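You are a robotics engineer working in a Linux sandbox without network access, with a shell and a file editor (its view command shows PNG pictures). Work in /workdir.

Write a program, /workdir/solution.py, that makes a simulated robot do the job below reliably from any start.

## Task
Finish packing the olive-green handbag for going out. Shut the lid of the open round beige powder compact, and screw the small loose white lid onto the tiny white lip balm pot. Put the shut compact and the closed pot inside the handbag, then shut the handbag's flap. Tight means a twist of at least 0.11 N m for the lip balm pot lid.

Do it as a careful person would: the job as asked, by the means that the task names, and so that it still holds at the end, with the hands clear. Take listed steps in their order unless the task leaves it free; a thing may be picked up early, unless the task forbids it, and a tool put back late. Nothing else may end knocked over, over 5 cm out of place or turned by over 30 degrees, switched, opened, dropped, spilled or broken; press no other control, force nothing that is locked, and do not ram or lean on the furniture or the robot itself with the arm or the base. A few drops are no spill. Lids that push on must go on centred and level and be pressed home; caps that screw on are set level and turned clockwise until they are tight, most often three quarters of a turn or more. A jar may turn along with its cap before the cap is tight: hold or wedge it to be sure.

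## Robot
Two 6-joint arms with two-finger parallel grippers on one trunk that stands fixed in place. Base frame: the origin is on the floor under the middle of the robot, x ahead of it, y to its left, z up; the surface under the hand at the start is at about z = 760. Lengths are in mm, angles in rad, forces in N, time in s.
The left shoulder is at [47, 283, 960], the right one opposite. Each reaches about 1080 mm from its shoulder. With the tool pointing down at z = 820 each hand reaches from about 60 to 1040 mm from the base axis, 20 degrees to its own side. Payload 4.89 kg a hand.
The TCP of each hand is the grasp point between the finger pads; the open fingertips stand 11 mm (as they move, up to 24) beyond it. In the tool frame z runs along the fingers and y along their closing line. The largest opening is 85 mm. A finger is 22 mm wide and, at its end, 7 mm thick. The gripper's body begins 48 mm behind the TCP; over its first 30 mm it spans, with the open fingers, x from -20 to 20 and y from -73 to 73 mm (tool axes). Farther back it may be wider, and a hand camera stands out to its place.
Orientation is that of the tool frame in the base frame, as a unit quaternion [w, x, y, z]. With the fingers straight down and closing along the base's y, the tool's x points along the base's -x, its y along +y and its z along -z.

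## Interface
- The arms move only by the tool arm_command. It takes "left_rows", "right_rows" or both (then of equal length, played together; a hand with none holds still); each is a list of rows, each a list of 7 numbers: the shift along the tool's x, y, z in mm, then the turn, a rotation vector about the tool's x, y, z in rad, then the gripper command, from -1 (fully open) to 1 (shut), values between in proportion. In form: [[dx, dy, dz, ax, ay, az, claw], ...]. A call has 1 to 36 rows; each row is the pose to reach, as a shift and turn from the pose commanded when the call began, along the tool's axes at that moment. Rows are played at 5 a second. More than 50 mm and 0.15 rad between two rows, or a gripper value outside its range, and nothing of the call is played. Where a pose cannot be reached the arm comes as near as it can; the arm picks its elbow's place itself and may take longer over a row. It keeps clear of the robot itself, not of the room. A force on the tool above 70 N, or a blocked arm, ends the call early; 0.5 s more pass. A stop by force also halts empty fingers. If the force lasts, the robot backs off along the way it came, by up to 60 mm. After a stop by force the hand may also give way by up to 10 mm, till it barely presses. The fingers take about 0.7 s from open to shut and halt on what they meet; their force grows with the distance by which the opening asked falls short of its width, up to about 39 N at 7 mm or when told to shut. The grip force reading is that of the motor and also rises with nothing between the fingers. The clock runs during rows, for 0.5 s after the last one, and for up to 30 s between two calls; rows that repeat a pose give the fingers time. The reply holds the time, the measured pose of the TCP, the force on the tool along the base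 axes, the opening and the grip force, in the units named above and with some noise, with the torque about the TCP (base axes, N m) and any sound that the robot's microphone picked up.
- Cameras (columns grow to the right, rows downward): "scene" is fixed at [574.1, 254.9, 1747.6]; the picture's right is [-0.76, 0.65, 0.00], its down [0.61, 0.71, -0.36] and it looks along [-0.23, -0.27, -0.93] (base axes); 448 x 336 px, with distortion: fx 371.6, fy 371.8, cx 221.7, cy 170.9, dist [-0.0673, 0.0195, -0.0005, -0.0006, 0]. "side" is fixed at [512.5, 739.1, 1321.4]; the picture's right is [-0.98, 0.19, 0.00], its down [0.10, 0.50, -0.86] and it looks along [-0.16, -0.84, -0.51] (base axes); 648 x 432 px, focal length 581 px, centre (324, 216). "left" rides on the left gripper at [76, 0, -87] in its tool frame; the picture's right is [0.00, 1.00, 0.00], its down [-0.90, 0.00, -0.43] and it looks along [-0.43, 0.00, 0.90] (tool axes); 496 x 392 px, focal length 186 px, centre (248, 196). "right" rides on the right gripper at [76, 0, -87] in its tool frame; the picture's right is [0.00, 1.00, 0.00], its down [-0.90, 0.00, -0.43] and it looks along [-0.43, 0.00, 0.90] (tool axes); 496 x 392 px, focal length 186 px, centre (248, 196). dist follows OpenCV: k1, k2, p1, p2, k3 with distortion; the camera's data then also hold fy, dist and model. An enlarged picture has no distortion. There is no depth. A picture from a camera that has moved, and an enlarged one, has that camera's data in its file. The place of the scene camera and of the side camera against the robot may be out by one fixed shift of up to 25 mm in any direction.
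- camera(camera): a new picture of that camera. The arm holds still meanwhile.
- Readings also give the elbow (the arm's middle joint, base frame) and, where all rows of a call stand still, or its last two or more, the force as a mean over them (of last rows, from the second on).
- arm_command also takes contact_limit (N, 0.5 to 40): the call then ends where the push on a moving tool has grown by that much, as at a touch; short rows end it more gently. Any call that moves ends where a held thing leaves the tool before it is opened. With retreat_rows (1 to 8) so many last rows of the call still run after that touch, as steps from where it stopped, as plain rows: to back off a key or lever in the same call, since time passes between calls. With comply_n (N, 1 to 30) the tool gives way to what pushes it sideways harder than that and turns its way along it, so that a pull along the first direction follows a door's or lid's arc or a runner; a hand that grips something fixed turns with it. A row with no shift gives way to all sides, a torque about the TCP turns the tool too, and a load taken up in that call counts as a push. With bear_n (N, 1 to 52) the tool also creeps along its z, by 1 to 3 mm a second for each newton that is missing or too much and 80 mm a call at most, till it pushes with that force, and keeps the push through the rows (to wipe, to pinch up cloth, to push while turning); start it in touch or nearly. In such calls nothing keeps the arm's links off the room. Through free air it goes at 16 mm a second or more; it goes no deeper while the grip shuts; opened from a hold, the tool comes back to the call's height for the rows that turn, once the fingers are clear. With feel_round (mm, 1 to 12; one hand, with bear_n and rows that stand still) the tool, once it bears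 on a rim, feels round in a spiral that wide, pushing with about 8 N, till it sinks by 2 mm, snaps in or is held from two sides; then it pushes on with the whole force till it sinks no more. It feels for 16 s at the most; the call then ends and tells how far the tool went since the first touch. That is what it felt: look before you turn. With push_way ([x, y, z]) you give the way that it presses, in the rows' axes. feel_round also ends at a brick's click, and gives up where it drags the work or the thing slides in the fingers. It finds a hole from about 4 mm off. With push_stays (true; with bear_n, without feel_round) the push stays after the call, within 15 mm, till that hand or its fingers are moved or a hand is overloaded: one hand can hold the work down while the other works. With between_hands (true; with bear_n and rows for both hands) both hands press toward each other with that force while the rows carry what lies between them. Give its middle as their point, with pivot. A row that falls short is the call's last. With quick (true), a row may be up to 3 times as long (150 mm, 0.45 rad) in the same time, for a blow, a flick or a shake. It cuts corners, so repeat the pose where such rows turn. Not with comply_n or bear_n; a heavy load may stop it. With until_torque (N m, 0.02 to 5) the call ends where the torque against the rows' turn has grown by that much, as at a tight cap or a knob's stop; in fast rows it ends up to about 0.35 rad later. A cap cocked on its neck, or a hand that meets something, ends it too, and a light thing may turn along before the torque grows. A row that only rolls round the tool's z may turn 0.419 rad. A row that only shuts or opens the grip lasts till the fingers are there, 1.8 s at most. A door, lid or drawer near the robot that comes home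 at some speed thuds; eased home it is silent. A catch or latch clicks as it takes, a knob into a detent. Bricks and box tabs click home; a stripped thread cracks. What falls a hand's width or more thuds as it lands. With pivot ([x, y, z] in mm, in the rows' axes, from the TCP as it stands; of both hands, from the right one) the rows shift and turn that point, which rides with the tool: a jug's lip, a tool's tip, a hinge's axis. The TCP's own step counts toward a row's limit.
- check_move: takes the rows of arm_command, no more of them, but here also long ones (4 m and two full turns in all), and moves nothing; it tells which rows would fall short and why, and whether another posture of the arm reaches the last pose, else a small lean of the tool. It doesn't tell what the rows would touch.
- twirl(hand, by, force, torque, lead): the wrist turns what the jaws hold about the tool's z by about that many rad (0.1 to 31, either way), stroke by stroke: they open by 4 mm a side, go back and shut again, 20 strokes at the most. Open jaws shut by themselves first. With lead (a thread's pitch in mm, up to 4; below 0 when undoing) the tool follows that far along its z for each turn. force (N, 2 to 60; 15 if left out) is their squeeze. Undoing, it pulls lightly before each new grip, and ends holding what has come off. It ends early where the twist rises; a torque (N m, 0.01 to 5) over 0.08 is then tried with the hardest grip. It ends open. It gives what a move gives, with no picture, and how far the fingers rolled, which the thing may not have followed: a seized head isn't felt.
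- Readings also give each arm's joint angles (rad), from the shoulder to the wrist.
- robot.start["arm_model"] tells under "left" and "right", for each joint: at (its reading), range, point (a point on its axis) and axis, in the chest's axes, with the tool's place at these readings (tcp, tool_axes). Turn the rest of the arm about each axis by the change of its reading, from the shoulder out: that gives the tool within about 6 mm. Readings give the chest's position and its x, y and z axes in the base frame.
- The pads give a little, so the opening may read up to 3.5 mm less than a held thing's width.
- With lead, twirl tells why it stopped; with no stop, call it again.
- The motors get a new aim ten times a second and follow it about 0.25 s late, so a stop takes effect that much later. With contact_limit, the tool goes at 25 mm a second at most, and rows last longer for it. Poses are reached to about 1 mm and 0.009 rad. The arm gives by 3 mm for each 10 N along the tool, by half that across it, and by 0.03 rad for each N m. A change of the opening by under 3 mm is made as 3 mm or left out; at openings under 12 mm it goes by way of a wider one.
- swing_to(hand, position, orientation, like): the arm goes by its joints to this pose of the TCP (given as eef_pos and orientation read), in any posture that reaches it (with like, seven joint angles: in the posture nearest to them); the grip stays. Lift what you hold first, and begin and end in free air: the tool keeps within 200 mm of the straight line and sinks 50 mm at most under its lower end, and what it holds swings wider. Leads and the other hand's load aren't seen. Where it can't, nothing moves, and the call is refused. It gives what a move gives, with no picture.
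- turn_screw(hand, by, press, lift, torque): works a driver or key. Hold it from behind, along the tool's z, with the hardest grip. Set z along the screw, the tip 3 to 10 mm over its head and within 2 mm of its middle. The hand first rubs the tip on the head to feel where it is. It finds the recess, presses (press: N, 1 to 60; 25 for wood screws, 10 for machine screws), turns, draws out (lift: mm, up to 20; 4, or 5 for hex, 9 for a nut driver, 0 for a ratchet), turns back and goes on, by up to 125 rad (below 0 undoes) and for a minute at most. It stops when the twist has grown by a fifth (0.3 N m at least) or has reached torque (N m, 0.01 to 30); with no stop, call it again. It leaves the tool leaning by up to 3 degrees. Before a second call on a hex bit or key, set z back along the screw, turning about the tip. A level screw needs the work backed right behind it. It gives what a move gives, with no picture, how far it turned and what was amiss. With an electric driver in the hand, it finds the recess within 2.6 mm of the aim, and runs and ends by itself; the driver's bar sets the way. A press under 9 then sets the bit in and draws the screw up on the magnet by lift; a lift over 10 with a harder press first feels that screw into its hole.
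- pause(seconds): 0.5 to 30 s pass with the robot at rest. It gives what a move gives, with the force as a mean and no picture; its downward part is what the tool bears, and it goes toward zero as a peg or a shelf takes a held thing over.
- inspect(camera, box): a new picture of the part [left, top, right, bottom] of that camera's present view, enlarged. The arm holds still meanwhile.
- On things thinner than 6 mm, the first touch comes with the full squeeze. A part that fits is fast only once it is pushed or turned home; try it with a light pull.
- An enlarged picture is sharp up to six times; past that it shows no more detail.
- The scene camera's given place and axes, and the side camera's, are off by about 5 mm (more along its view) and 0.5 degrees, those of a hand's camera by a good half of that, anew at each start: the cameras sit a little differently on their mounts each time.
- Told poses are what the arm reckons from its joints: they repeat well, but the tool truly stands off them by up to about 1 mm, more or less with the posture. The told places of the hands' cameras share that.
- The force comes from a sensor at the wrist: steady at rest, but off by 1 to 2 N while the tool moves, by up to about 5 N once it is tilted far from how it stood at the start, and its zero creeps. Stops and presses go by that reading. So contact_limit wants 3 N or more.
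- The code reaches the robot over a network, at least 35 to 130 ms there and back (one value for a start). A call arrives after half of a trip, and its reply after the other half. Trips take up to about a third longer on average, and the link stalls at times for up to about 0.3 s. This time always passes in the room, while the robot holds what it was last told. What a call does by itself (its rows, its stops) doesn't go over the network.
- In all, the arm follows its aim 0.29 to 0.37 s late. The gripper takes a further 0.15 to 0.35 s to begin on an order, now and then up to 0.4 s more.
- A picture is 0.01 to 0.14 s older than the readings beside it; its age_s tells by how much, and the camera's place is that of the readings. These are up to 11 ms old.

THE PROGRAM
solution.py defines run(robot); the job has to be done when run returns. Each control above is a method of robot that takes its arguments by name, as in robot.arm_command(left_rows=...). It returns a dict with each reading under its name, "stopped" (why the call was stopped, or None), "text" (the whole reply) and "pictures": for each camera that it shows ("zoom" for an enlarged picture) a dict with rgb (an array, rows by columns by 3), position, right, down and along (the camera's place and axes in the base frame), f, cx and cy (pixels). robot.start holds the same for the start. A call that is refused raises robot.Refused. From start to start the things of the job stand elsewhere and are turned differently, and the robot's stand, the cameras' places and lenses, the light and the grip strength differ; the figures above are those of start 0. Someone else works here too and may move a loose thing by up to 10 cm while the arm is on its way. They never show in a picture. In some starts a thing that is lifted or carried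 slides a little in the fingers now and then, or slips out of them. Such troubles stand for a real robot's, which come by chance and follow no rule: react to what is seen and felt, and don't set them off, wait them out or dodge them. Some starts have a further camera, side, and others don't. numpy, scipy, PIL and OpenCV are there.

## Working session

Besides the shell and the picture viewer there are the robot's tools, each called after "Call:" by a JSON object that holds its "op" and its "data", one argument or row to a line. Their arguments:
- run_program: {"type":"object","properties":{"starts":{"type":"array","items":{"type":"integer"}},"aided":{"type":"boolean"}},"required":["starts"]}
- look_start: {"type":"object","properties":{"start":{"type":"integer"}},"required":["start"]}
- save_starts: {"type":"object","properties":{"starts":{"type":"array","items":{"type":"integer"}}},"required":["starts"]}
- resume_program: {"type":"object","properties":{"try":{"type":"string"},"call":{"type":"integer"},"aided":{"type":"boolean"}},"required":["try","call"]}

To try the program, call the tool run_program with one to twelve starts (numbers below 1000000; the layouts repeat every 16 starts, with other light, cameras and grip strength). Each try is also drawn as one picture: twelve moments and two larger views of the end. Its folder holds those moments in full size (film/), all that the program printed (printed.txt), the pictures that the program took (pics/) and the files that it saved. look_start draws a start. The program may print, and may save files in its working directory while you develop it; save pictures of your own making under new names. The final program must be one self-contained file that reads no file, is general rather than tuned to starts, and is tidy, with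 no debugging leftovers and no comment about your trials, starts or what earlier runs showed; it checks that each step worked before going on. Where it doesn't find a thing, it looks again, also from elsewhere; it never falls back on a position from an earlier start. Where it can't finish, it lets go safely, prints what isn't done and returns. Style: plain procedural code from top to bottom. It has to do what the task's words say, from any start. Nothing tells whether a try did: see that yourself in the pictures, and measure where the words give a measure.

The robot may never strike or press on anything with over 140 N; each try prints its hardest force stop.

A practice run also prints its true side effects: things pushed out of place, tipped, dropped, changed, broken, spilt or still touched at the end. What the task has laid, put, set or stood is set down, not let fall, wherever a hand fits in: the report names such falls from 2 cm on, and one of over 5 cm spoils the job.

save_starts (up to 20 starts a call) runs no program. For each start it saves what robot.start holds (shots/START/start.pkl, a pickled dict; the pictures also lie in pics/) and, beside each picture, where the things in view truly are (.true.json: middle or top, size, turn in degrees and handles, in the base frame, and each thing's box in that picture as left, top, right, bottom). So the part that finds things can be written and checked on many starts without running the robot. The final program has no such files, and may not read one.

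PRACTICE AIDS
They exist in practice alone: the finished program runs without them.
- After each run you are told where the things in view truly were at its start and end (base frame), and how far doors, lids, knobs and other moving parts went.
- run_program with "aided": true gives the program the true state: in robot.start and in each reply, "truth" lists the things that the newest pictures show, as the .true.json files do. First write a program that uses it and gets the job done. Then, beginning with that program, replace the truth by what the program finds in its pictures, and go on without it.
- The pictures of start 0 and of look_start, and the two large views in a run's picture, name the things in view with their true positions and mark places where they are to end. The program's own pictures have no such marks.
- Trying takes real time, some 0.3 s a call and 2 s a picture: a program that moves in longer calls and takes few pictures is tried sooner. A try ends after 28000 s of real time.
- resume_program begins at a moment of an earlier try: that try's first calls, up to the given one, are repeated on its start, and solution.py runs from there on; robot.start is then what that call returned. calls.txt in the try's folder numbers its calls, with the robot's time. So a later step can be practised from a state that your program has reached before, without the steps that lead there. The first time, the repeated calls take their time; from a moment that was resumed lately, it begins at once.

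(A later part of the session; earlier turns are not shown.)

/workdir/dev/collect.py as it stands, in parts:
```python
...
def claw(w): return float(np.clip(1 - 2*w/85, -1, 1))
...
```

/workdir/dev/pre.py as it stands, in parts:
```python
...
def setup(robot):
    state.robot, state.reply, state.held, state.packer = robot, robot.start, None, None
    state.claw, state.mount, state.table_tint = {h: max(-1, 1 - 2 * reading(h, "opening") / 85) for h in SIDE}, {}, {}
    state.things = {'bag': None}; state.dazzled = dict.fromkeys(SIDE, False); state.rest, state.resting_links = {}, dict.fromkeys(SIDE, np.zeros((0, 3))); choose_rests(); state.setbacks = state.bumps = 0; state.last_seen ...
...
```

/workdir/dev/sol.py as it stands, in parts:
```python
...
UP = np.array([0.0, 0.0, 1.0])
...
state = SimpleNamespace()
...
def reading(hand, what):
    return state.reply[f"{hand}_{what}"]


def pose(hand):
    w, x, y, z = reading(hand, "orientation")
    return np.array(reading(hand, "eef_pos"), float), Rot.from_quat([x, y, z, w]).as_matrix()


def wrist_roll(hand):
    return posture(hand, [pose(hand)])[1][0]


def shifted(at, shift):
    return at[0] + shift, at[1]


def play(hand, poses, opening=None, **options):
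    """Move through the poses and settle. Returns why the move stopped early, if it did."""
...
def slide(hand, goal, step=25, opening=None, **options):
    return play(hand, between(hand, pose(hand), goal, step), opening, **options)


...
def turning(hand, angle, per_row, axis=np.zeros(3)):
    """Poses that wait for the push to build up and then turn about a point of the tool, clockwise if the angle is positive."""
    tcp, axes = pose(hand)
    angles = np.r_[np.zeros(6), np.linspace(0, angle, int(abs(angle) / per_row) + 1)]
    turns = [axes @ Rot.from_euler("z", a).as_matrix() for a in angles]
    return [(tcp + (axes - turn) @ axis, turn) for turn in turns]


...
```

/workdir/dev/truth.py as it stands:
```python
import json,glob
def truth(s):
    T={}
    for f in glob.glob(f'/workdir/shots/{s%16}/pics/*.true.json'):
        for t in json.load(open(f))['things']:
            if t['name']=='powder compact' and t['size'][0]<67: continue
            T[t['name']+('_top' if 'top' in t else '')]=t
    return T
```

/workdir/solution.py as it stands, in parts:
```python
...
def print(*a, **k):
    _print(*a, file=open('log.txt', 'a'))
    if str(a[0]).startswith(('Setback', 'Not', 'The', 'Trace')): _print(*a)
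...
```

View /workdir/runs/037_start85/film.png

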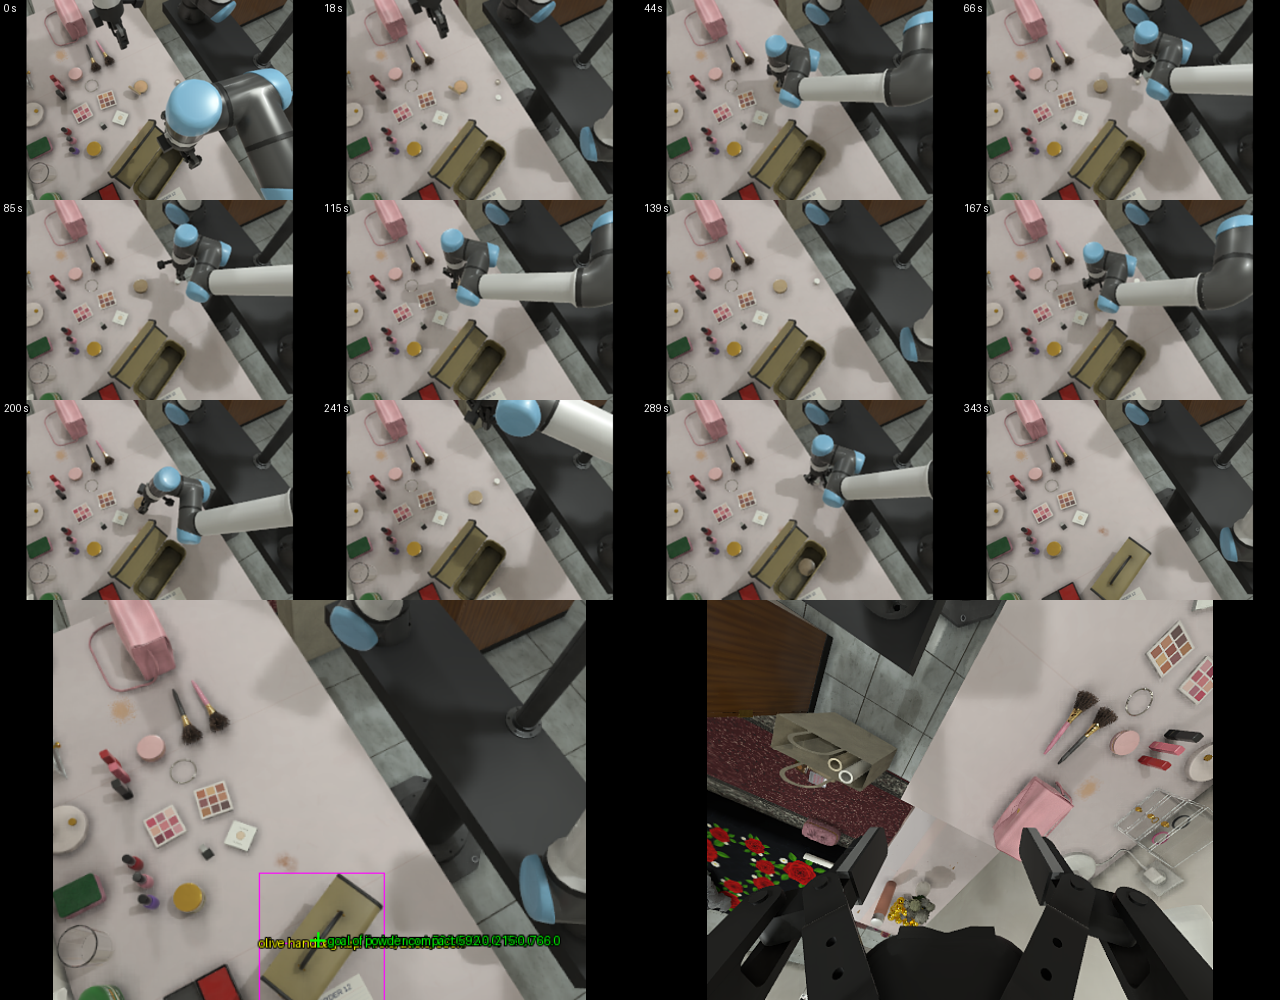

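Call:
{"op": "run_program", "data": {
  "starts": [86,89,90,91,92,93,94,95,96,97,98,99]
}}

```text
start 86: the program ran to its end; ended at 340 s after 149 calls; force stops 0; side effects: none; picture: runs/038_start86/film.png
truly, at the start (base frame, mm): beige compact lid middle [284.0, -269.0, 804.0], turned to 100.1 degrees (shut 0.0, open 120.0); lip balm pot middle [528.0, -270.0, 771.0], turned -161.0 degrees; olive handbag top [564.0, 156.0, 766.0], turned 81.0 degrees; powder compact middle [310.0, -234.0, 766.0], turned 143.0 degrees; olive handbag flap middle [463.0, 172.0, 951.0], turned to 150.0 degrees (shut 0.0, open 150.0); olive handbag middle [564.0, 156.0, 830.0], turned 81.0 degrees
truly, at the end (base frame, mm): beige compact lid middle [329.0, -368.0, 804.0], turned to 101.6 degrees (shut 0.0, open 120.0); lip balm pot middle [528.0, -270.0, 771.0], turned -161.0 degrees; olive handbag top [564.0, 156.0, 766.0], turned 81.0 degrees; powder compact middle [370.0, -351.0, 766.0], turned 113.0 degrees; olive handbag flap middle [463.0, 172.0, 951.0], turned to 150.0 degrees (shut 0.0, open 150.0)
truly, parts that move: beige compact lid turns from 0 (shut) to 120 (open) degrees: 100.1 at the start, 100.1 to 101.6 on the way, 101.6 at the end; olive handbag flap turns from 0 (shut) to 150 (open) degrees: 150 at the start, 150 to 150 on the way, 150 at the end; nude eyeshadow palette lid turns from 0 (shut) to 120 (open) degrees: -0 at the start, -0 to -0 on the way, -0 at the end; binder clip lever turns from 0 (shut) to 41 (open) degrees: -0 at the start, -0 to -0 on the way, -0 at the end; pink compact lid turns from 0 (shut) to 120 (open) degrees: -0 at the start, -0 to -0 on the way, -0 at the end; rose eyeshadow palette lid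 turns from 0 (shut) to 120 (open) degrees: -0 at the start, -0 to -0 on the way, -0 at the end; desk fan vanes turns from 0 (shut) to 180 (open) degrees: -0 at the start, -0 to -0 on the way, -0 at the end
Setback: the open compact is not where it was
Setback: there is no room to work on the open compact
Setback: there is no room to work on the open compact
Setback: there is no room to work on the open compact
Setback: there is no room to work on the open compact
Setback: there is no room to work on the open compact
Setback: there is no room to work on the open compact
Setback: there is no room to work on the open compact
Not done: shutting the compact, screwing the lid on, tightening the lid, packing the compact, packing the pot, shutting the flap

start 89: the program ran to its end; ended at 219 s after 87 calls; force stops 0; side effects: none; picture: runs/038_start89/film.png
truly, at the start (base frame, mm): beige compact lid middle [519.0, -161.0, 804.0], turned to 100.1 degrees (shut 0.0, open 120.0); lip balm pot middle [378.0, -286.0, 771.0], turned 177.0 degrees; olive handbag top [600.0, 92.0, 766.0], turned -46.0 degrees; powder compact middle [504.0, -202.0, 766.0], turned -20.0 degrees; olive handbag flap middle [674.0, 163.0, 951.0], turned to 150.0 degrees (shut 0.0, open 150.0); olive handbag middle [600.0, 92.0, 830.0], turned -46.0 degrees; makeup brush middle [570.0, -440.0, 776.0], turned 94.0 degrees
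truly, at the end (base frame, mm): beige compact lid middle [572.0, 114.0, 783.0], turned to -0.0 degrees (shut 0.0, open 120.0); lip balm pot middle [609.0, 58.0, 777.0], turned 114.0 degrees; olive handbag top [600.0, 92.0, 766.0], turned -46.0 degrees; powder compact middle [572.0, 114.0, 772.0], turned -1.0 degrees; olive handbag flap middle [584.0, 77.0, 888.0], turned to -0.0 degrees (shut 0.0, open 150.0)
truly, parts that move: beige compact lid turns from 0 (shut) to 120 (open) degrees: 100.1 at the start, -0 to 100.1 on the way, -0 at the end; olive handbag flap turns from 0 (shut) to 150 (open) degrees: 150 at the start, -0 to 150 on the way, -0 at the end; nude eyeshadow palette lid turns from 0 (shut) to 120 (open) degrees: -0 at the start, -0 to -0 on the way, -0 at the end; binder clip lever turns from 0 (shut) to 41 (open) degrees: -0 at the start, -0 to -0 on the way, -0 at the end; rose eyeshadow palette lid turns from 0 (shut) to 120 (open) degrees: -0 at the start, -0 to -0 on the way, -0 at the end; pink compact lid turns from 0 (shut) to 120 (open) degrees: -0 at the start, -0 to -0 on the way, -0 at the end; water spray bottle trigger turns from 0 (shut) to 20 (open) degrees: -0 at the start, -0 to -0 on the way, -0 at the end
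The handbag is packed and shut.

start 90: the program ran to its end; ended at 211 s after 87 calls; force stops 0; side effects: none; picture: runs/038_start90/film.png
truly, at the start (base frame, mm): beige compact lid middle [357.0, -255.0, 804.0], turned to 100.1 degrees (shut 0.0, open 120.0); lip balm pot middle [423.0, -124.0, 771.0], turned 71.0 degrees; olive handbag top [405.0, 50.0, 766.0], turned 33.0 degrees; powder compact middle [362.0, -298.0, 766.0], turned 7.0 degrees; olive handbag flap middle [349.0, 135.0, 951.0], turned to 150.0 degrees (shut 0.0, open 150.0); olive handbag middle [405.0, 50.0, 830.0], turned 33.0 degrees
truly, at the end (base frame, mm): beige compact lid middle [377.0, 31.0, 783.0], turned to -0.0 degrees (shut 0.0, open 120.0); lip balm pot middle [446.0, 51.0, 777.0], turned -10.0 degrees; olive handbag top [405.0, 50.0, 766.0], turned 33.0 degrees; powder compact middle [377.0, 31.0, 772.0], turned 52.0 degrees; olive handbag flap middle [417.0, 32.0, 888.0], turned to -0.0 degrees (shut 0.0, open 150.0)
truly, parts that move: beige compact lid turns from 0 (shut) to 120 (open) degrees: 100.1 at the start, -0 to 100.1 on the way, -0 at the end; olive handbag flap turns from 0 (shut) to 150 (open) degrees: 150 at the start, -0 to 150 on the way, -0 at the end; nude eyeshadow palette lid turns from 0 (shut) to 120 (open) degrees: -0 at the start, -0 to -0 on the way, -0 at the end; binder clip lever turns from 0 (shut) to 41 (open) degrees: -0 at the start, -0 to -0 on the way, -0 at the end; rose eyeshadow palette lid turns from 0 (shut) to 120 (open) degrees: -0 at the start, -0 to -0 on the way, -0 at the end; pink compact lid turns from 0 (shut) to 120 (open) degrees: -0 at the start, -0 to -0 on the way, -0 at the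 end; kitchen scale tare button slides from 0 (shut) to 2 (open) mm: -0 at the start, -0 to -0 on the way, -0 at the end
The handbag is packed and shut.

start 91: the program ran to its end; ended at 265 s after 111 calls; force stops 2, the hardest at 70 N; side effects: none; picture: runs/038_start91/film.png
truly, at the start (base frame, mm): beige compact lid middle [325.0, -12.0, 804.0], turned to 100.1 degrees (shut 0.0, open 120.0); lip balm pot middle [313.0, -242.0, 771.0], turned 12.0 degrees; olive handbag top [526.0, 161.0, 766.0], turned 81.0 degrees; powder compact middle [338.0, 30.0, 766.0], turned 162.0 degrees; olive handbag flap middle [425.0, 177.0, 951.0], turned to 150.0 degrees (shut 0.0, open 150.0); olive handbag middle [526.0, 161.0, 830.0], turned 81.0 degrees; index card middle [565.0, 340.0, 760.0], turned -180.0 degrees; kitchen scale tare button middle [524.0, 455.0, 779.0], slid to -0.0 (shut 0.0, open 2.0)
truly, at the end (base frame, mm): beige compact lid middle [524.0, 127.0, 783.0], turned to -0.0 degrees (shut 0.0, open 120.0); lip balm pot middle [524.0, 198.0, 777.0], turned -12.0 degrees; olive handbag top [526.0, 161.0, 766.0], turned 81.0 degrees; powder compact middle [524.0, 127.0, 772.0], turned 176.0 degrees; olive handbag flap middle [548.0, 158.0, 888.0], turned to -0.0 degrees (shut 0.0, open 150.0)
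truly, parts that move: beige compact lid turns from 0 (shut) to 120 (open) degrees: 100.1 at the start, -0 to 100.2 on the way, -0 at the end; olive handbag flap turns from 0 (shut) to 150 (open) degrees: 150 at the start, -0 to 150 on the way, -0 at the end; kitchen scale tare button slides from 0 (shut) to 2 (open) mm: -0 at the start, -0 to -0 on the way, -0 at the end; nude eyeshadow palette lid turns from 0 (shut) to 120 (open) degrees: -0 at the start, -0 to -0 on the way, -0 at the end; binder clip lever turns from 0 (shut) to 41 (open) degrees: -0 at the start, -0 to -0 on the way, -0 at the end; rose eyeshadow palette lid turns from 0 (shut) to 120 (open) degrees: -0 at the start, -0 to -0 on the way, -0 at the end; pink compact lid turns from 0 (shut) to 120 (open) degrees: -0 at the start, -0 to -0 on the way, -0 at the end
Setback: the open compact is not where it was
The handbag is packed and shut.

start 92: the program ran to its end; ended at 247 s after 100 calls; force stops 0; side effects: none; picture: runs/038_start92/film.png
truly, at the start (base frame, mm): beige compact lid middle [302.0, -179.0, 804.0], turned to 100.1 degrees (shut 0.0, open 120.0); lip balm pot middle [362.0, 85.0, 771.0], turned -149.0 degrees; olive handbag top [648.0, 182.0, 766.0], turned 97.0 degrees; powder compact middle [329.0, -213.0, 766.0], turned 39.0 degrees; olive handbag flap middle [546.0, 169.0, 950.0], turned to 150.0 degrees (shut 0.0, open 150.0)
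truly, at the end (base frame, mm): beige compact lid middle [637.0, 214.0, 784.0], turned to -0.0 degrees (shut 0.0, open 120.0); lip balm pot middle [635.0, 148.0, 777.0], turned 143.0 degrees; powder compact middle [637.0, 214.0, 772.0], turned 84.0 degrees; olive handbag flap middle [670.0, 185.0, 889.0], turned to -0.0 degrees (shut 0.0, open 150.0)
truly, parts that move: beige compact lid turns from 0 (shut) to 120 (open) degrees: 100.1 at the start, -0 to 100.1 on the way, -0 at the end; olive handbag flap turns from 0 (shut) to 150 (open) degrees: 150 at the start, -0 to 150 on the way, -0 at the end; desk fan vanes turns from 0 (shut) to 180 (open) degrees: -0 at the start, -0 to -0 on the way, -0 at the end; water spray bottle trigger turns from 0 (shut) to 20 (open) degrees: -0 at the start, -0 to -0 on the way, -0 at the end; nude eyeshadow palette lid turns from 0 (shut) to 120 (open) degrees: -0 at the start, -0 to -0 on the way, -0 at the end; binder clip lever turns from 0 (shut) to 41 (open) degrees: -0 at the start, -0 to -0 on the way, -0 at the end; pink compact lid turns from 0 (shut) to 120 (open) degrees: -0 at the start, -0 to -0 on the way, -0 at the end; rose eyeshadow palette lid turns from 0 (shut) to 120 (open) degrees: -0 at the start, -0 to -0 on the way, -0 at the end
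The handbag is packed and shut.

start 93: the program ran to its end; ended at 217 s after 88 calls; force stops 0; side effects: none; picture: runs/038_start93/film.png
truly, at the start (base frame, mm): beige compact lid middle [529.0, -331.0, 804.0], turned to 100.1 degrees (shut 0.0, open 120.0); lip balm pot middle [455.0, -76.0, 771.0], turned 177.0 degrees; olive handbag top [669.0, 167.0, 766.0], turned -176.0 degrees; powder compact middle [500.0, -298.0, 766.0], turned -139.0 degrees; olive handbag flap middle [675.0, 65.0, 951.0], turned to 150.0 degrees (shut 0.0, open 150.0); makeup brush middle [620.0, -440.0, 776.0], turned 94.0 degrees; makeup brush middle [685.0, -440.0, 776.0], turned 87.0 degrees; pink compact lid middle [790.0, -385.0, 777.0], turned to -0.0 degrees (shut 0.0, open 120.0); powder compact middle [790.0, -385.0, 766.0], turned -95.0 degrees; thin bangle middle [745.0, -295.0, 762.0], turned 120.0 degrees; lipstick cap middle [877.0, -343.0, 814.0], turned -90.0 degrees; lipstick cap middle [885.0, -385.0, 814.0], turned -90.0 degrees; lipstick cap middle [885.0, -301.0, 814.0], turned -90.0 degrees; soft handbag middle [681.0, -700.0, 823.0]
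truly, at the end (base frame, mm): beige compact lid middle [638.0, 163.0, 783.0], turned to -0.0 degrees (shut 0.0, open 120.0); lip balm pot middle [708.0, 194.0, 777.0], turned 112.0 degrees; olive handbag top [669.0, 167.0, 766.0], turned -177.0 degrees; powder compact middle [638.0, 163.0, 772.0], turned -140.0 degrees; olive handbag flap middle [668.0, 189.0, 888.0], turned to -0.0 degrees (shut 0.0, open 150.0)
truly, parts that move: beige compact lid turns from 0 (shut) to 120 (open) degrees: 100.1 at the start, -0 to 100.1 on the way, -0 at the end; olive handbag flap turns from 0 (shut) to 150 (open) degrees: 150 at the start, -0 to 150 on the way, -0 at the end; pink compact lid turns from 0 (shut) to 120 (open) degrees: -0 at the start, -0 to -0 on the way, -0 at the end; desk fan vanes turns from 0 (shut) to 180 (open) degrees: -0 at the start, -0 to -0 on the way, -0 at the end; nude eyeshadow palette lid turns from 0 (shut) to 120 (open) degrees: -0 at the start, -0 to -0 on the way, -0 at the end; binder clip lever turns from 0 (shut) to 41 (open) degrees: -0 at the start, -0 to -0 on the way, -0 at the end; rose eyeshadow palette lid turns from 0 (shut) to 120 (open) degrees: -0 at the start, -0 to -0 on the way, -0 at the end; kitchen scale tare button slides from 0 (shut) to 2 (open) mm: -0 at the start, -0 to -0 on the way, -0 at the end
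The handbag is packed and shut.

start 94: the program ran to its end; ended at 272 s after 112 calls; force stops 0; side effects: none; picture: runs/038_start94/film.png
truly, at the start (base frame, mm): beige compact lid middle [494.0, 37.0, 804.0], turned to 100.1 degrees (shut 0.0, open 120.0); lip balm pot middle [489.0, -256.0, 771.0], turned 156.0 degrees; olive handbag top [568.0, 116.0, 766.0], turned 176.0 degrees; powder compact middle [503.0, -6.0, 766.0], turned 12.0 degrees; olive handbag flap middle [560.0, 14.0, 951.0], turned to 150.0 degrees (shut 0.0, open 150.0); olive handbag middle [568.0, 116.0, 830.0], turned 176.0 degrees
truly, at the end (base frame, mm): beige compact lid middle [534.0, 118.0, 783.0], turned to -0.0 degrees (shut 0.0, open 120.0); lip balm pot middle [604.0, 131.0, 777.0], turned 73.0 degrees; olive handbag top [568.0, 116.0, 766.0], turned 176.0 degrees; powder compact middle [534.0, 118.0, 772.0], turned 54.0 degrees; olive handbag flap middle [570.0, 138.0, 888.0], turned to -0.0 degrees (shut 0.0, open 150.0)
truly, parts that move: beige compact lid turns from 0 (shut) to 120 (open) degrees: 100.1 at the start, -0 to 100.2 on the way, -0 at the end; olive handbag flap turns from 0 (shut) to 150 (open) degrees: 150 at the start, -0 to 150 on the way, -0 at the end; nude eyeshadow palette lid turns from 0 (shut) to 120 (open) degrees: -0 at the start, -0 to -0 on the way, -0 at the end; binder clip lever turns from 0 (shut) to 41 (open) degrees: -0 at the start, -0 to -0 on the way, -0 at the end; rose eyeshadow palette lid turns from 0 (shut) to 120 (open) degrees: -0 at the start, -0 to -0 on the way, -0 at the end; pink compact lid turns from 0 (shut) to 120 (open) degrees: -0 at the start, -0 to -0 on the way, -0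 at the end; kitchen scale tare button slides from 0 (shut) to 2 (open) mm: -0 at the start, -0 to -0 on the way, -0 at the end
The handbag is packed and shut.

start 95: the program ran to its end; ended at 379 s after 145 calls; force stops 0; side effects: none; picture: runs/038_start95/film.png
truly, at the start (base frame, mm): beige compact lid middle [459.0, -130.0, 804.0], turned to 100.1 degrees (shut 0.0, open 120.0); lip balm pot middle [371.0, -93.0, 771.0], turned 21.0 degrees; olive handbag top [360.0, 59.0, 766.0], turned 175.0 degrees; powder compact middle [493.0, -103.0, 766.0], turned 129.0 degrees; olive handbag flap middle [352.0, -43.0, 951.0], turned to 150.0 degrees (shut 0.0, open 150.0); olive handbag middle [360.0, 59.0, 830.0], turned 175.0 degrees
truly, at the end (base frame, mm): beige compact lid middle [329.0, 62.0, 783.0], turned to -0.0 degrees (shut 0.0, open 120.0); lip balm pot middle [402.0, 56.0, 777.0], turned -47.0 degrees; olive handbag top [360.0, 59.0, 766.0], turned 175.0 degrees; powder compact middle [329.0, 62.0, 772.0], turned 116.0 degrees; olive handbag flap middle [362.0, 81.0, 888.0], turned to -0.0 degrees (shut 0.0, open 150.0)
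truly, parts that move: beige compact lid turns from 0 (shut) to 120 (open) degrees: 100.1 at the start, -0 to 100.2 on the way, -0 at the end; olive handbag flap turns from 0 (shut) to 150 (open) degrees: 150 at the start, -0 to 150 on the way, -0 at the end; nude eyeshadow palette lid turns from 0 (shut) to 120 (open) degrees: -0 at the start, -0 to -0 on the way, -0 at the end; binder clip lever turns from 0 (shut) to 41 (open) degrees: -0 at the start, -0 to -0 on the way, -0 at the end; rose eyeshadow palette lid turns from 0 (shut) to 120 (open) degrees: -0 at the start, -0 to -0 on the way, -0 at the end; pink compact lid turns from 0 (shut) to 120 (open) degrees: -0 at the start, -0 to -0 on the way, -0 at the end; jewellery box lid turns from 0 (shut) to 110 (open) degrees: -0 at the start, -0 to -0 on the way, -0 at the end; kitchen scale tare button slides from 0 (shut) to 2 (open) mm: -0 at the start, -0 to -0 on the way, -0 at the end
Setback: the closed pot slipped out of the fingers
The handbag is packed and shut.

start 96: the program ran to its end; ended at 262 s after 105 calls; force stops 0; side effects: none; picture: runs/038_start96/film.png
truly, at the start (base frame, mm): beige compact lid middle [436.0, -206.0, 804.0], turned to 100.1 degrees (shut 0.0, open 120.0); lip balm pot middle [312.0, -124.0, 771.0], turned 81.0 degrees; olive handbag top [573.0, 171.0, 766.0], turned -162.0 degrees; powder compact middle [407.0, -174.0, 766.0], turned -138.0 degrees; olive handbag flap middle [605.0, 74.0, 951.0], turned to 150.0 degrees (shut 0.0, open 150.0)
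truly, at the end (base frame, mm): beige compact lid middle [541.0, 162.0, 783.0], turned to -0.0 degrees (shut 0.0, open 120.0); lip balm pot middle [600.0, 187.0, 777.0], turned 31.0 degrees; olive handbag top [573.0, 171.0, 766.0], turned -162.0 degrees; powder compact middle [541.0, 162.0, 772.0], turned -93.0 degrees; olive handbag flap middle [566.0, 192.0, 888.0], turned to -0.0 degrees (shut 0.0, open 150.0)
truly, parts that move: beige compact lid turns from 0 (shut) to 120 (open) degrees: 100.1 at the start, -0 to 100.1 on the way, -0 at the end; olive handbag flap turns from 0 (shut) to 150 (open) degrees: 150 at the start, -0 to 150 on the way, -0 at the end; nude eyeshadow palette lid turns from 0 (shut) to 120 (open) degrees: -0 at the start, -0 to -0 on the way, -0 at the end; pink compact lid turns from 0 (shut) to 120 (open) degrees: -0 at the start, -0 to -0 on the way, -0 at the end; binder clip lever turns from 0 (shut) to 41 (open) degrees: -0 at the start, -0 to -0 on the way, -0 at the end; rose eyeshadow palette lid turns from 0 (shut) to 120 (open) degrees: -0 at the start, -0 to -0 on the way, -0 at the end
Setback: the shut compact slipped out of the fingers
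The handbag is packed and shut.

start 97: the program ran to its end; ended at 268 s after 101 calls; force stops 0; side effects: none; picture: runs/038_start97/film.png
truly, at the start (base frame, mm): beige compact lid middle [405.0, -445.0, 804.0], turned to 100.1 degrees (shut 0.0, open 120.0); lip balm pot middle [350.0, -224.0, 771.0], turned -94.0 degrees; olive handbag top [490.0, 107.0, 766.0], turned 145.0 degrees; powder compact middle [403.0, -401.0, 766.0], turned -178.0 degrees; olive handbag flap middle [432.0, 23.0, 951.0], turned to 150.0 degrees (shut 0.0, open 150.0); olive handbag middle [490.0, 107.0, 830.0], turned 145.0 degrees; lip balm pot lid middle [360.0, -90.0, 765.0], turned 90.0 degrees
truly, at the end (base frame, mm): beige compact lid middle [463.0, 130.0, 783.0], turned to -0.0 degrees (shut 0.0, open 120.0); lip balm pot middle [518.0, 98.0, 777.0], turned -164.0 degrees; olive handbag top [490.0, 107.0, 766.0], turned 145.0 degrees; powder compact middle [463.0, 130.0, 772.0], turned -178.0 degrees; olive handbag flap middle [502.0, 125.0, 888.0], turned to -0.0 degrees (shut 0.0, open 150.0)
truly, parts that move: beige compact lid turns from 0 (shut) to 120 (open) degrees: 100.1 at the start, -0 to 100.1 on the way, -0 at the end; olive handbag flap turns from 0 (shut) to 150 (open) degrees: 150 at the start, -0 to 150 on the way, -0 at the end; pink compact lid turns from 0 (shut) to 120 (open) degrees: -0 at the start, -0 to -0 on the way, -0 at the end; nude eyeshadow palette lid turns from 0 (shut) to 120 (open) degrees: -0 at the start, -0 to -0 on the way, -0 at the end; binder clip lever turns from 0 (shut) to 41 (open) degrees: -0 at the start, -0 to -0 on the way, -0 at the end; kitchen scale tare button slides from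 0 (shut) to 2 (open) mm: -0 at the start, -0 to -0 on the way, -0 at the end; rose eyeshadow palette lid turns from 0 (shut) to 120 (open) degrees: -0 at the start, -0 to -0 on the way, -0 at the end
The handbag is packed and shut.

start 98: the program ran to its end; ended at 325 s after 140 calls; force stops 0; side effects: none; picture: runs/038_start98/film.png
truly, at the start (base frame, mm): beige compact lid middle [443.0, -60.0, 804.0], turned to 100.1 degrees (shut 0.0, open 120.0); lip balm pot middle [457.0, -308.0, 771.0], turned 14.0 degrees; olive handbag top [556.0, 161.0, 766.0], turned 126.0 degrees; powder compact middle [413.0, -92.0, 766.0], turned -43.0 degrees; olive handbag flap middle [473.0, 101.0, 951.0], turned to 150.0 degrees (shut 0.0, open 150.0); olive handbag middle [556.0, 161.0, 830.0], turned 126.0 degrees
truly, at the end (base frame, mm): beige compact lid middle [574.0, 135.0, 783.0], turned to -0.0 degrees (shut 0.0, open 120.0); lip balm pot middle [534.0, 193.0, 777.0], turned -37.0 degrees; olive handbag top [556.0, 161.0, 766.0], turned 126.0 degrees; powder compact middle [574.0, 135.0, 772.0], turned -4.0 degrees; olive handbag flap middle [574.0, 174.0, 888.0], turned to -0.0 degrees (shut 0.0, open 150.0)
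truly, parts that move: beige compact lid turns from 0 (shut) to 120 (open) degrees: 100.1 at the start, -0 to 100.2 on the way, -0 at the end; olive handbag flap turns from 0 (shut) to 150 (open) degrees: 150 at the start, -0 to 150 on the way, -0 at the end; nude eyeshadow palette lid turns from 0 (shut) to 120 (open) degrees: -0 at the start, -0 to -0 on the way, -0 at the end; binder clip lever turns from 0 (shut) to 41 (open) degrees: -0 at the start, -0 to -0 on the way, -0 at the end; rose eyeshadow palette lid turns from 0 (shut) to 120 (open) degrees: -0 at the start, -0 to -0 on the way, -0 at the end; pink compact lid turns from 0 (shut) to 120 (open) degrees: -0 at the start, -0 to -0 on the way, -0 at the end; kitchen scale tare button slides from 0 (shut) to 2 (open) mm: -0 at the start, -0 to -0 on the way, -0 at the end
Setback: the shut compact slipped out of the fingers
The handbag is packed and shut.

start 99: the program ran to its end; ended at 315 s after 134 calls; force stops 0; side effects: none; picture: runs/038_start99/film.png
truly, at the start (base frame, mm): beige compact lid middle [558.0, -12.0, 804.0], turned to 100.1 degrees (shut 0.0, open 120.0); lip balm pot middle [366.0, -104.0, 771.0], turned -2.0 degrees; olive handbag top [441.0, 173.0, 766.0], turned -97.0 degrees; powder compact middle [596.0, 10.0, 766.0], turned 120.0 degrees; olive handbag flap middle [542.0, 160.0, 951.0], turned to 150.0 degrees (shut 0.0, open 150.0); desk fan vanes middle [879.0, 480.0, 1025.0], turned to -0.0 degrees (shut 0.0, open 180.0); kitchen scale tare button middle [524.0, 455.0, 779.0], slid to -0.0 (shut 0.0, open 2.0); index card middle [565.0, 340.0, 760.0], turned -180.0 degrees; kitchen scale middle [610.0, 510.0, 769.0], turned -90.0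 degrees; index card middle [700.0, 340.0, 760.0], turned -180.0 degrees; olive handbag middle [441.0, 173.0, 830.0], turned -97.0 degrees; highlighter box middle [590.0, -80.0, 764.0], turned -48.0 degrees; rubber stamp middle [800.0, 345.0, 799.0], turned -90.0 degrees; nude eyeshadow palette lid middle [610.0, -190.0, 771.0], turned to -0.0 degrees (shut 0.0, open 120.0)
truly, at the end (base frame, mm): beige compact lid middle [443.0, 206.0, 783.0], turned to -0.0 degrees (shut 0.0, open 120.0); lip balm pot middle [421.0, 145.0, 777.0], turned -76.0 degrees; olive handbag top [441.0, 173.0, 766.0], turned -98.0 degrees; powder compact middle [443.0, 206.0, 772.0], turned 178.0 degrees; olive handbag flap middle [419.0, 176.0, 888.0], turned to -0.0 degrees (shut 0.0, open 150.0)
truly, parts that move: beige compact lid turns from 0 (shut) to 120 (open) degrees: 100.1 at the start, -0 to 100.2 on the way, -0 at the end; olive handbag flap turns from 0 (shut) to 150 (open) degrees: 150 at the start, -0 to 150 on the way, -0 at the end; desk fan vanes turns from 0 (shut) to 180 (open) degrees: -0 at the start, -0 to -0 on the way, -0 at the end; kitchen scale tare button slides from 0 (shut) to 2 (open) mm: -0 at the start, -0 to -0 on the way, -0 at the end; nude eyeshadow palette lid turns from 0 (shut) to 120 (open) degrees: -0 at the start, -0 to -0 on the way, -0 at the end; binder clip lever turns from 0 (shut) to 41 (open) degrees: -0 at the start, -0 to -0 on the way, -0 at the end; rose eyeshadow palette lid turns from 0 (shut) to 120 (open) degrees: -0 at the start, -0 to -0 on the way, -0 at the end
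Setback: the shut compact slipped out of the fingers
Setback: the shut compact slipped out of the fingers
The handbag is packed and shut.
```

```bash
cd /workdir/dev; sed -n '/===== shut_compact/,$p' ../runs/038_start86/log.txt | sed -E "s/ +/ /g" | grep -v "fit.bag" | cut -c1-170 | head -48; echo; grep -n -B3 -A2 -i "force\|70 N" ../runs/038_start91/log.txt | sed -E "s/ +/ /g" | cut -c1-330 | head -30
```

```text
===== shut_compact {'bag': '[566.2 155.7 760. 81.4 150. ]', 'open compact': '[ 311.8 -234.2 760. 142.5 100.1]', 'pot': '[ 529.5 -270.5 760. 0. 0. ]', 'lid': '[311.8 -40.5
 plan_pick (open compact view range(-50, 51, 10)) -> (right R(yaw33 tilt0)) 0.0s
#22 t30 r 13 ([ 311.4 -232.5 850.1] R(yaw33 tilt0)) F [-0.3, 0.3, 0.0] Mz -0.01 o 85.2 
 rec open compact ((0.58 [ 310.4 -233.5 760. 0. 0. ]))
 fit_compact_lid (view [ 310.4 -233.5 760. 0. 0. ]) -> (0.40 [ 310.4 -233.5 760. 142.6 100.4]) 0.1s
 look_closely (right open compact [ 311.8 -234.2 760. 142.5 100.1] 0.34) -> [ 310.4 -233.5 760. 142.6 100.4] 0.2s
#24 t34 r 6 {'contact_limit': 8} ([ 310.7 -234.4 782.6] R(yaw34 tilt0)) F [-0.6, 0.9, 1.2] Mz -0.01 o 85.2 stopped in row 8 (right hand): the force on the tool changed by
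#25 t36 r 3 ([ 310.4 -233.6 849.6] R(yaw34 tilt0)) F [-0.1, 0.1, -0.5] Mz 0.0 o 85.2 
 rec open compact ()
 look_closely (right open compact [ 310.4 -233.5 760. 142.6 100.4] 0.34) -> None 0.1s
Setback: the open compact is not where it was
#27 t41 r 16 ([ 340.2 -621. 1228.6] R(yaw-58 tilt0)) F [0.2, 0.1, -0.5] Mz -0.01 o 85.2 
#28 t45 l 16 ([ 592.2 117.5 1199.3] R(yaw-29 tilt0)) F [-0.1, 0.3, -0.2] Mz -0.01 o 85.2 
#31 t50 l 16 ([ 341.7 621.2 1228.7] R(yaw58 tilt0)) F [0.2, -0.3, 0.1] Mz -0.01 o 85.2 
#32 t54 r 15 ([ 375.8 -195.6 1199.9] R(yaw29 tilt0)) F [0.3, 0.2, 0.0] Mz 0.01 o 85.2 
 rec open compact ((0.73 [ 310. -288.7 760. 0. 0. ]))
 fit_compact_lid (view [ 310. -288.7 760. 0. 0. ]) -> (0.59 [ 310. -288.7 760. 117.6 100.5]) 0.1s
 look_closely (right open compact [ 310.2 -289.8 760. 0. 0. ] 0.45) -> [ 310. -288.7 760. 117.6 100.5] 1.6s
 plan_pick (open compact view range(-50, 51, 10)) -> (right R(yaw33 tilt9)) 0.1s
#35 t60 r 12 ([ 320.7 -282.9 850.5] R(yaw33 tilt9)) F [0.0, -0.1, 0.1] Mz 0.0 o 85.2 
 rec open compact ((0.65 [ 309.5 -289. 760. 0. 0. ]))
 fit_compact_lid (view [ 309.5 -289. 760. 0. 0. ]) -> (0.52 [ 309.5 -289. 760. 117.5 100.5]) 0.1s
 look_closely (right open compact [ 310. -288.7 760. 117.6 100.5] 0.34) -> [ 309.5 -289. 760. 117.5 100.5] 1.6s
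#37 t66 r 6 {'contact_limit': 8} ([ 310.2 -288. 780.1] R(yaw33 tilt10)) F [-0.2, 0.3, 0.1] Mz 0.04 o 85.2 
#38 t68 r 1 ([ 310.2 -289.4 781.2] R(yaw33 tilt9)) F [-0.2, 0.3, 0.1] Mz 0.0 o 85.2 
#39 t70 r 3 ([ 310.2 -289.3 781.4] R(yaw33 tilt9)) F [0.0, 0.4, 0.1] Mz -0.01 o 67.6 
#40 t72 r 4 ([ 318. -282. 849.6] R(yaw33 tilt9)) F [0.1, 0.5, -1.3] Mz 0.0 o 67.6 
#41 t74 r 5 ([ 370.2 -350.7 841.1] R(yaw33 tilt10)) F [0.2, 0.4, -1.0] Mz 0.01 o 67.6 
#42 t76 r 2 ([ 371. -350.2 797.8] R(yaw33 tilt10)) F [-0.3, 0.3, -0.7] Mz 0.0 o 67.6 
#43 t78 r 10 {'contact_limit': 4} ([ 371.1 -350.4 781.2] R(yaw33 tilt9)) F [0.5, 0.6, -0.1] Mz 0.02 o 67.6 stopped in row 11 (right hand): the force on the tool changed b
#44 t80 r 3 ([ 371. -350.4 781.2] R(yaw33 tilt9)) F [0.0, 0.3, -0.2] Mz 0.01 o 85.2 
#45 t82 r 3 ([ 379.2 -345.3 850.8] R(yaw33 tilt9)) F [0.5, 0.5, -0.6] Mz 0.01 o 85.2 
 rec open compact ((0.63 [ 370.2 -350.6 760. 0. 0. ]))
 fit_compact_lid (view [ 370.2 -350.6 760. 0. 0. ]) -> (0.52 [ 370.2 -350.6 760. 117.2 100.7]) 0.1s
 look_closely (right open compact [ 370. -350. 760. 117.5 100.5] 0.34) -> [ 370.2 -350.6 760. 117.2 100.7] 1.6s
Setback: there is no room to work on the open compact
#47 t88 r 16 ([ 340. -619.9 1229.6] R(yaw-58 tilt0)) F [-0.4, 0.3, -0.8] Mz 0.0 o 85.2 
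#48 t93 l 16 ([ 592.9 117.7 1199.4] R(yaw-29 tilt0)) F [-0.1, -0.1, 0.3] Mz -0.01 o 85.2 
 plan_pick (open compact view range(-50, 51, 10)) -> (right R(yaw44 tilt0)) 0.0s
#51 t98 l 16 ([ 340.8 620.9 1231. ] R(yaw58 tilt0)) F [0.4, -0.5, 0.4] Mz -0.01 o 85.2 
#52 t103 r 17 ([ 369.7 -350.2 849.4] R(yaw45 tilt0)) F [0.2, 0.4, -0.2] Mz 0.0 o 85.2 
 rec open compact ((0.63 [ 370.3 -350.6 760. 0. 0. ]))
 fit_compact_lid (view [ 370.3 -350.6 760. 0. 0. ]) -> (0.43 [ 370.3 -350.6 760. 117.1 100.7]) 0.1s
 look_closely (right open compact [ 370.2 -350.6 760. 117.2 100.7] 0.34) -> [ 370.3 -350.6 760. 117.1 100.7] 1.8s
#54 t108 r 6 {'contact_limit': 8} ([ 370.4 -351. 779.8] R(yaw45 tilt0)) F [-0.1, 0.0, 0.0] Mz 0.0 o 85.2 
#55 t110 r 1 ([ 370.4 -351.1 779.9] R(yaw45 tilt0)) F [-0.2, 0.5, -0.1] Mz 0.01 o 85.2 
#56 t112 r 3 ([ 370.7 -350.8 779.1] R(yaw45 tilt0)) F [-0.2, 0.2, -0.6] Mz 0.01 o 67.9 
#57 t114 r 5 ([ 369.7 -350.1 850.2] R(yaw45 tilt0)) F [-0.5, 0.7, -0.2] Mz -0.01 o 67.9 

45-#37 t68 r 4 ([333.8 19.9 849.7] R(yaw66 tilt9)) F [0.1, -0.5, -1.0] Mz 0.01 o 67.5 
46-#38 t70 r 8 ([409.9 -90.3 840.9] R(yaw66 tilt10)) F [0.3, -0.8, -1.0] Mz 0.03 o 67.5 
47-#39 t72 r 2 ([409.5 -90.8 798.2] R(yaw67 tilt9)) F [0.5, -0.5, -0.7] Mz 0.02 o 67.5 
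48:#40 t75 r 10 {'contact_limit': 4} ([410.2 -90.7 781.3] R(yaw66 tilt10)) F [0.5, -0.5, -0.2] Mz 0.02 o 67.5 stopped in row 11 (right hand): the force on the tool changed by as much as was asked; the commanded pose now lies on the row's line, as far along as the tool got 
49-#41 t77 r 3 ([410.2 -90.7 781.4] R(yaw66 tilt10)) F [0.3, -0.6, -0.3] Mz 0.02 o 85.2 
50-#42 t78 r 3 ([ 405.3 -100.2 850.3] R(yaw66 tilt10)) F [0.2, -0.4, -0.6] Mz 0.03 o 85.2 
--
92-#71 t149 r 2 ([ 314.2 -242.6 819.4] R(yaw-18 tilt0)) F [-0.3, 0.8, 0.5] Mz 0.0 o 9.9 
93-#72 t150 r 1 ([ 314.2 -241.5 812.5] R(yaw-19 tilt0)) F [0.1, 1.0, 0.0] Mz -0.01 o 9.9 
94-#73 t152 r 4 {'bear_n': 10} ([ 314.7 -241.3 810.1] R(yaw-19 tilt0)) F [-0.6, 0.2, 10.4] Mz -0.01 o 9.9 
95:#74 t154 r 33 {'bear_n': 44, 'until_torque': 0.25} ([ 315.7 -240.9 810.4] R(yaw-19 tilt0)) F [-0.4, 0.7, 7.0] Mz -0.01 o 8.4 stopped in row 5 (right hand): the force on the tool passed its limit at 70 N (the readings are from after the stop); the commanded pose is now the measured one 
96:#75 t156 r 33 {'bear_n': 48, 'until_torque': 0.16} ([ 317.5 -240.1 810.3] R(yaw-19 tilt0)) F [-0.4, 0.0, 5.2] Mz 0.0 o 7.5 stopped in row 9 (right hand): the force on the tool passed its limit at 70 N (the readings are from after the stop); the commanded pose is now the measured one 
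97-#76 t158 r 3 ([ 317. -240.4 863.6] R(yaw-19 tilt0)) F [0.1, 1.4, -0.4] Mz -0.02 o 8.1 
98- rec closed pot ((0.56 [ 316.2 -241.2 760. 0. 0. ]))
```

```bash
cd /workdir/dev; cat pre.py; cat turn.py; sed -n 70,77p ../runs/038_start91/calls.txt | cut -c1-150; grep -h "'bear_n': 48" ../runs/038_start90/log.txt | cut -c100-400; cat mock.py | head -70; cat mm.sh
```

```text
np.set_printoptions(precision=1, suppress=True, linewidth=200)
def setup(robot):
    state.robot, state.reply, state.held, state.packer = robot, robot.start, None, None
    state.claw, state.mount, state.table_tint = {h: max(-1, 1 - 2 * reading(h, "opening") / 85) for h in SIDE}, {}, {}
    state.things = {'bag': None}; state.dazzled = dict.fromkeys(SIDE, False); state.rest, state.resting_links = {}, dict.fromkeys(SIDE, np.zeros((0, 3))); choose_rests(); state.setbacks = state.bumps = 0; state.last_seen = {}; state.bare = np.zeros(GRID.shape[:2], np.uint8)
def rows_of(hand, poses):
    tcp, axes = pose(hand)
    return {hand + "_rows": [np.r_[(p - tcp) @ axes, Rot.from_matrix(axes.T @ r).as_rotvec(), state.claw[hand]].tolist() for p, r in poses]}
# total thread angle from aided logs (270 = thread end, 255 = 0.11 Nm)
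import sys,re,glob
for f in sorted(glob.glob('/workdir/runs/'+sys.argv[1]+'*/log.txt')):
    T={}
    for l in open(f):
        m=re.match(r'\s+T (\d+) +(balm pot|m pot lid) \[(.*)\] (\S+) (\S+)',l)
        if m: T.setdefault(int(m[1]),{})[m[2]]=([float(x) for x in m[3].split(',')],float(m[4]))
    r0=None;out=[]
    for c,t in T.items():
        if len(t)<2: continue
        (p,a),(l,b)=t['balm pot'],t['m pot lid']
        if l[2]-p[2]>40: r0=b-a
        elif r0 is not None and abs(l[0]-p[0])<3: out.append(int((r0-(b-a))%360))
    print(f.split('/')[3],out)
70 147.6 s inspect
71 149.2 s arm_command
72 150.4 s arm_command
73 152.3 s arm_command
74 153.8 s arm_command
75 155.9 s arm_command
76 157.6 s arm_command
77 157.7 s inspect
, -0.9, 4.2] Mz -0.03 o 8.1 stopped in row 10 (right hand): the torque grew by the amount asked; the commanded pose is now the measured one 
# offline kinematic mock with perfect perception: python3 mock.py 0-15 | r0-20
import os,sys,numpy as np,time,collections
import sol as S
from truth import truth
LID={0:(360,10),2:(360,10),7:(360,10),1:(360,-90),3:(310,-40),4:(310,-40),6:(310,-40),11:(310,-40),5:(360,-40),9:(360,-40),12:(360,-40),10:(310,-90),15:(310,-90),8:(410,-40),13:(410,-40),14:(410,10)}
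st=S.state; LOG=[]; T=[0]
def layout(s):
    t=truth(s); b=t['olive handbag_top']; c=t.get('powder compact'); p=t.get('lip balm pot')
    if c is None or p is None:
        import pickle,glob
        D=pickle.load(open(glob.glob(f'../runs/01[23]_start{s+16}/data.pkl')[0],'rb'))['full']['truth']; c=D['powder compact']; p=D['lip balm pot']
    return {'bag':np.array([*b['top'][:2],760,np.radians(b['yaw']),S.FLAP_OPEN]),'open compact':np.array([*c['centre'][:2],760,np.radians(c['yaw']),1.745]),'pot':np.array([*p['centre'][:2],760,0,0.]),'lid':np.array([*LID[s],760,0,0.])}
def rand(seed):
    g=np.random.default_rng(seed); W={'bag':np.array([g.uniform(360,670),g.uniform(50,335),760,g.uniform(-3.14,3.14),S.FLAP_OPEN])}
    for n,lo,hi in(('open compact',(310,-420),(600,40)),('pot',(295,-330),(650,100)),('lid',(310,-100),(410,20))):
        for _ in range(1000):
            p=np.array([*g.uniform(lo,hi),760,g.uniform(-3,3)*(n[0]=='o'),1.745*(n[0]=='o')])
            if all(min(S.distance(k,q,p[:3]+[0,0,z]) for z in(5,40))>(60 if n[0]=='o' else 30) for k,q in W.items()) and S.distance('bag',W['bag'],p[:3])>0 and not(abs((p-W['bag'])[:2]@[np.cos(W['bag'][3]),np.sin(W['bag'][3])])<118 and abs((p-W['bag'])[:2]@[-np.sin(W['bag'][3]),np.cos(W['bag'][3])])<48): break
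        W[n]=p
    return W
P={};GR=[]
S.pose=lambda h:(P[h][0].copy(),P[h][1].copy())
def play(hand,poses,opening=None,**o):
    way=[P[hand]]+list(poses)
    for a,b in zip(way,way[1:]):
        rv=S.Rot.from_matrix(a[1].T@b[1]).as_rotvec()
        if np.linalg.norm(a[0]-b[0])>49 or np.linalg.norm(rv)>(.41 if np.hypot(*rv[:2])<1e-6 else .148): LOG.append('ROWLONG')
    if S.posture(hand,poses)[0].min()<.25: LOG.append('UNREACH')
    T[0]+=len(poses)*.2+1
    P[hand]=poses[-1]
    if opening is not None: st.reply[hand+'_opening']=opening
    if opening==0 and GR: st.reply[hand+'_opening']=GR.pop()
    if st.held: st.reply[hand+'_opening']=2*S.SIZE[st.held.name][0]
    st.reply['heard']='click'
    if 'bear_n' in o:
        p=P[hand][0].copy()
        p[2]=(804 if len(poses)<15 else 801.2) if st.held else 805 if 'open compact' in st.things else 808.5 if p[2]<850 else 930
        P[hand]=(p,P[hand][1])
    if o.get('until_torque',1)<.22: return 'torque'
S.play=play
S.calibrate=lambda h:st.bare[55:-1,:].fill(1) or st.dazzled.update({h:h==os.environ.get('DZ')}) or (1,W['bag'])
S.look_closely=lambda h,n,m,r=12:np.array(m)
S.look_at_load=lambda:None
S.picture_of=lambda *a:None
S.fit=lambda v,n,g,*a:(1,np.array(g))
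S.find_bag=lambda:st.things.__setitem__('bag',W['bag']) or S.choose_rests() or 'left'
S.search=lambda h,m:st.things.update({k:W[k] for k in S.missing() if k in W})
S.flap_is_shut=lambda *a:True
_sv=S.survey
def sv(): W.update({k:v for k,v in st.things.items() if v is not None}); _sv()
S.survey=sv
_pick=S.pick
def pick(n,h,R,*a): LOG.append('%s:%s%d'%(n,h[0],round(np.degrees(np.arccos(min(1,-R[2,2])))))); GR[:]=[2*S.SIZE[n][0]]; _pick(n,h,R,*a)
S.pick=pick
_lg=S.let_go
def lg(h,o):
    f=P[h][0]+P[h][1]@st.held.foot; LOG[-1]+='>(%d,%d,%d)'%(f[0],f[1],f[2]-760); _lg(h,o)
S.let_go=lg
S.print=lambda *a:LOG.append(str(a[0]).upper()) if not a[0].startswith('The') else None
a=sys.argv[1]; lo,hi=map(int,a.lstrip('r').split('-'))
for s in range(lo,hi+1):
    W=rand(s) if a[0]=='r' else layout(s); LOG.clear(); T[0]=0; t=time.time()
    for h in S.SIDE: P[h]=(np.array([500,-200.*S.SIDE[h],1200]),np.diag([-1.,1,-1]))
    S.run(S.SimpleNamespace(start={'left_opening':85,'right_opening':85},Refused=ZeroDivisionError))
    if len(sys.argv)<3 or any(l.isupper() for l in LOG): print(s,st.packer,'t%d cpu%d'%(T[0],time.time()-t),' '.join(k+('x%d'%n)*(n>1) for k,n in collections.Counter(LOG).items()),flush=True)
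cd /workdir/dev; export OMP_NUM_THREADS=1 OPENBLAS_NUM_THREADS=1; (python3 mock.py ${1:-0-7} $3 > m1.txt 2>&1 & python3 mock.py ${2:-8-15} $3 > m2.txt 2>&1; wait); cat m1.txt m2.txt | sed 's/NOT DONE: \([^,]*\),.*/NOT DONE: \1/'
```

```bash
cd /workdir/dev; cat sol.py pre.py > ../solution.py; cat >> ../solution.py <<'E'
def run(robot):
    setup(robot); h='right'; state.claw[h]=1-18/85
    def show(t):
        r=state.reply; print(t,pose(h)[0],r[h+'_contact_force'],r[h+'_moment'][2],r[h+'_opening'],round(wrist_roll(h),2),(r['stopped'] or '')[:70])
    show('0')
    for i in range(5):
        f=reading(h,'contact_force')[2]
        slide(h, shifted(pose(h), -0.2*(45-f)*UP), 2); show('press')
    for i in range(4):
        play(h, turning(h,0.2,0.03)[6:], until_torque=0.25); show('turn')
    play(h, turning(h,-0.02,0.01)[6:]); show('back')
    play(h, turning(h,0.5,0.03)[6:], until_torque=0.14); show('turn')
    slide(h, shifted(pose(h), 70*UP)); show('up')
    r=robot.camera(camera=h); print([(t['name'],t['centre'],t.get('yaw')) for t in r['truth'] if 'balm' in t['name']])
E
```

```text
(no output)
```

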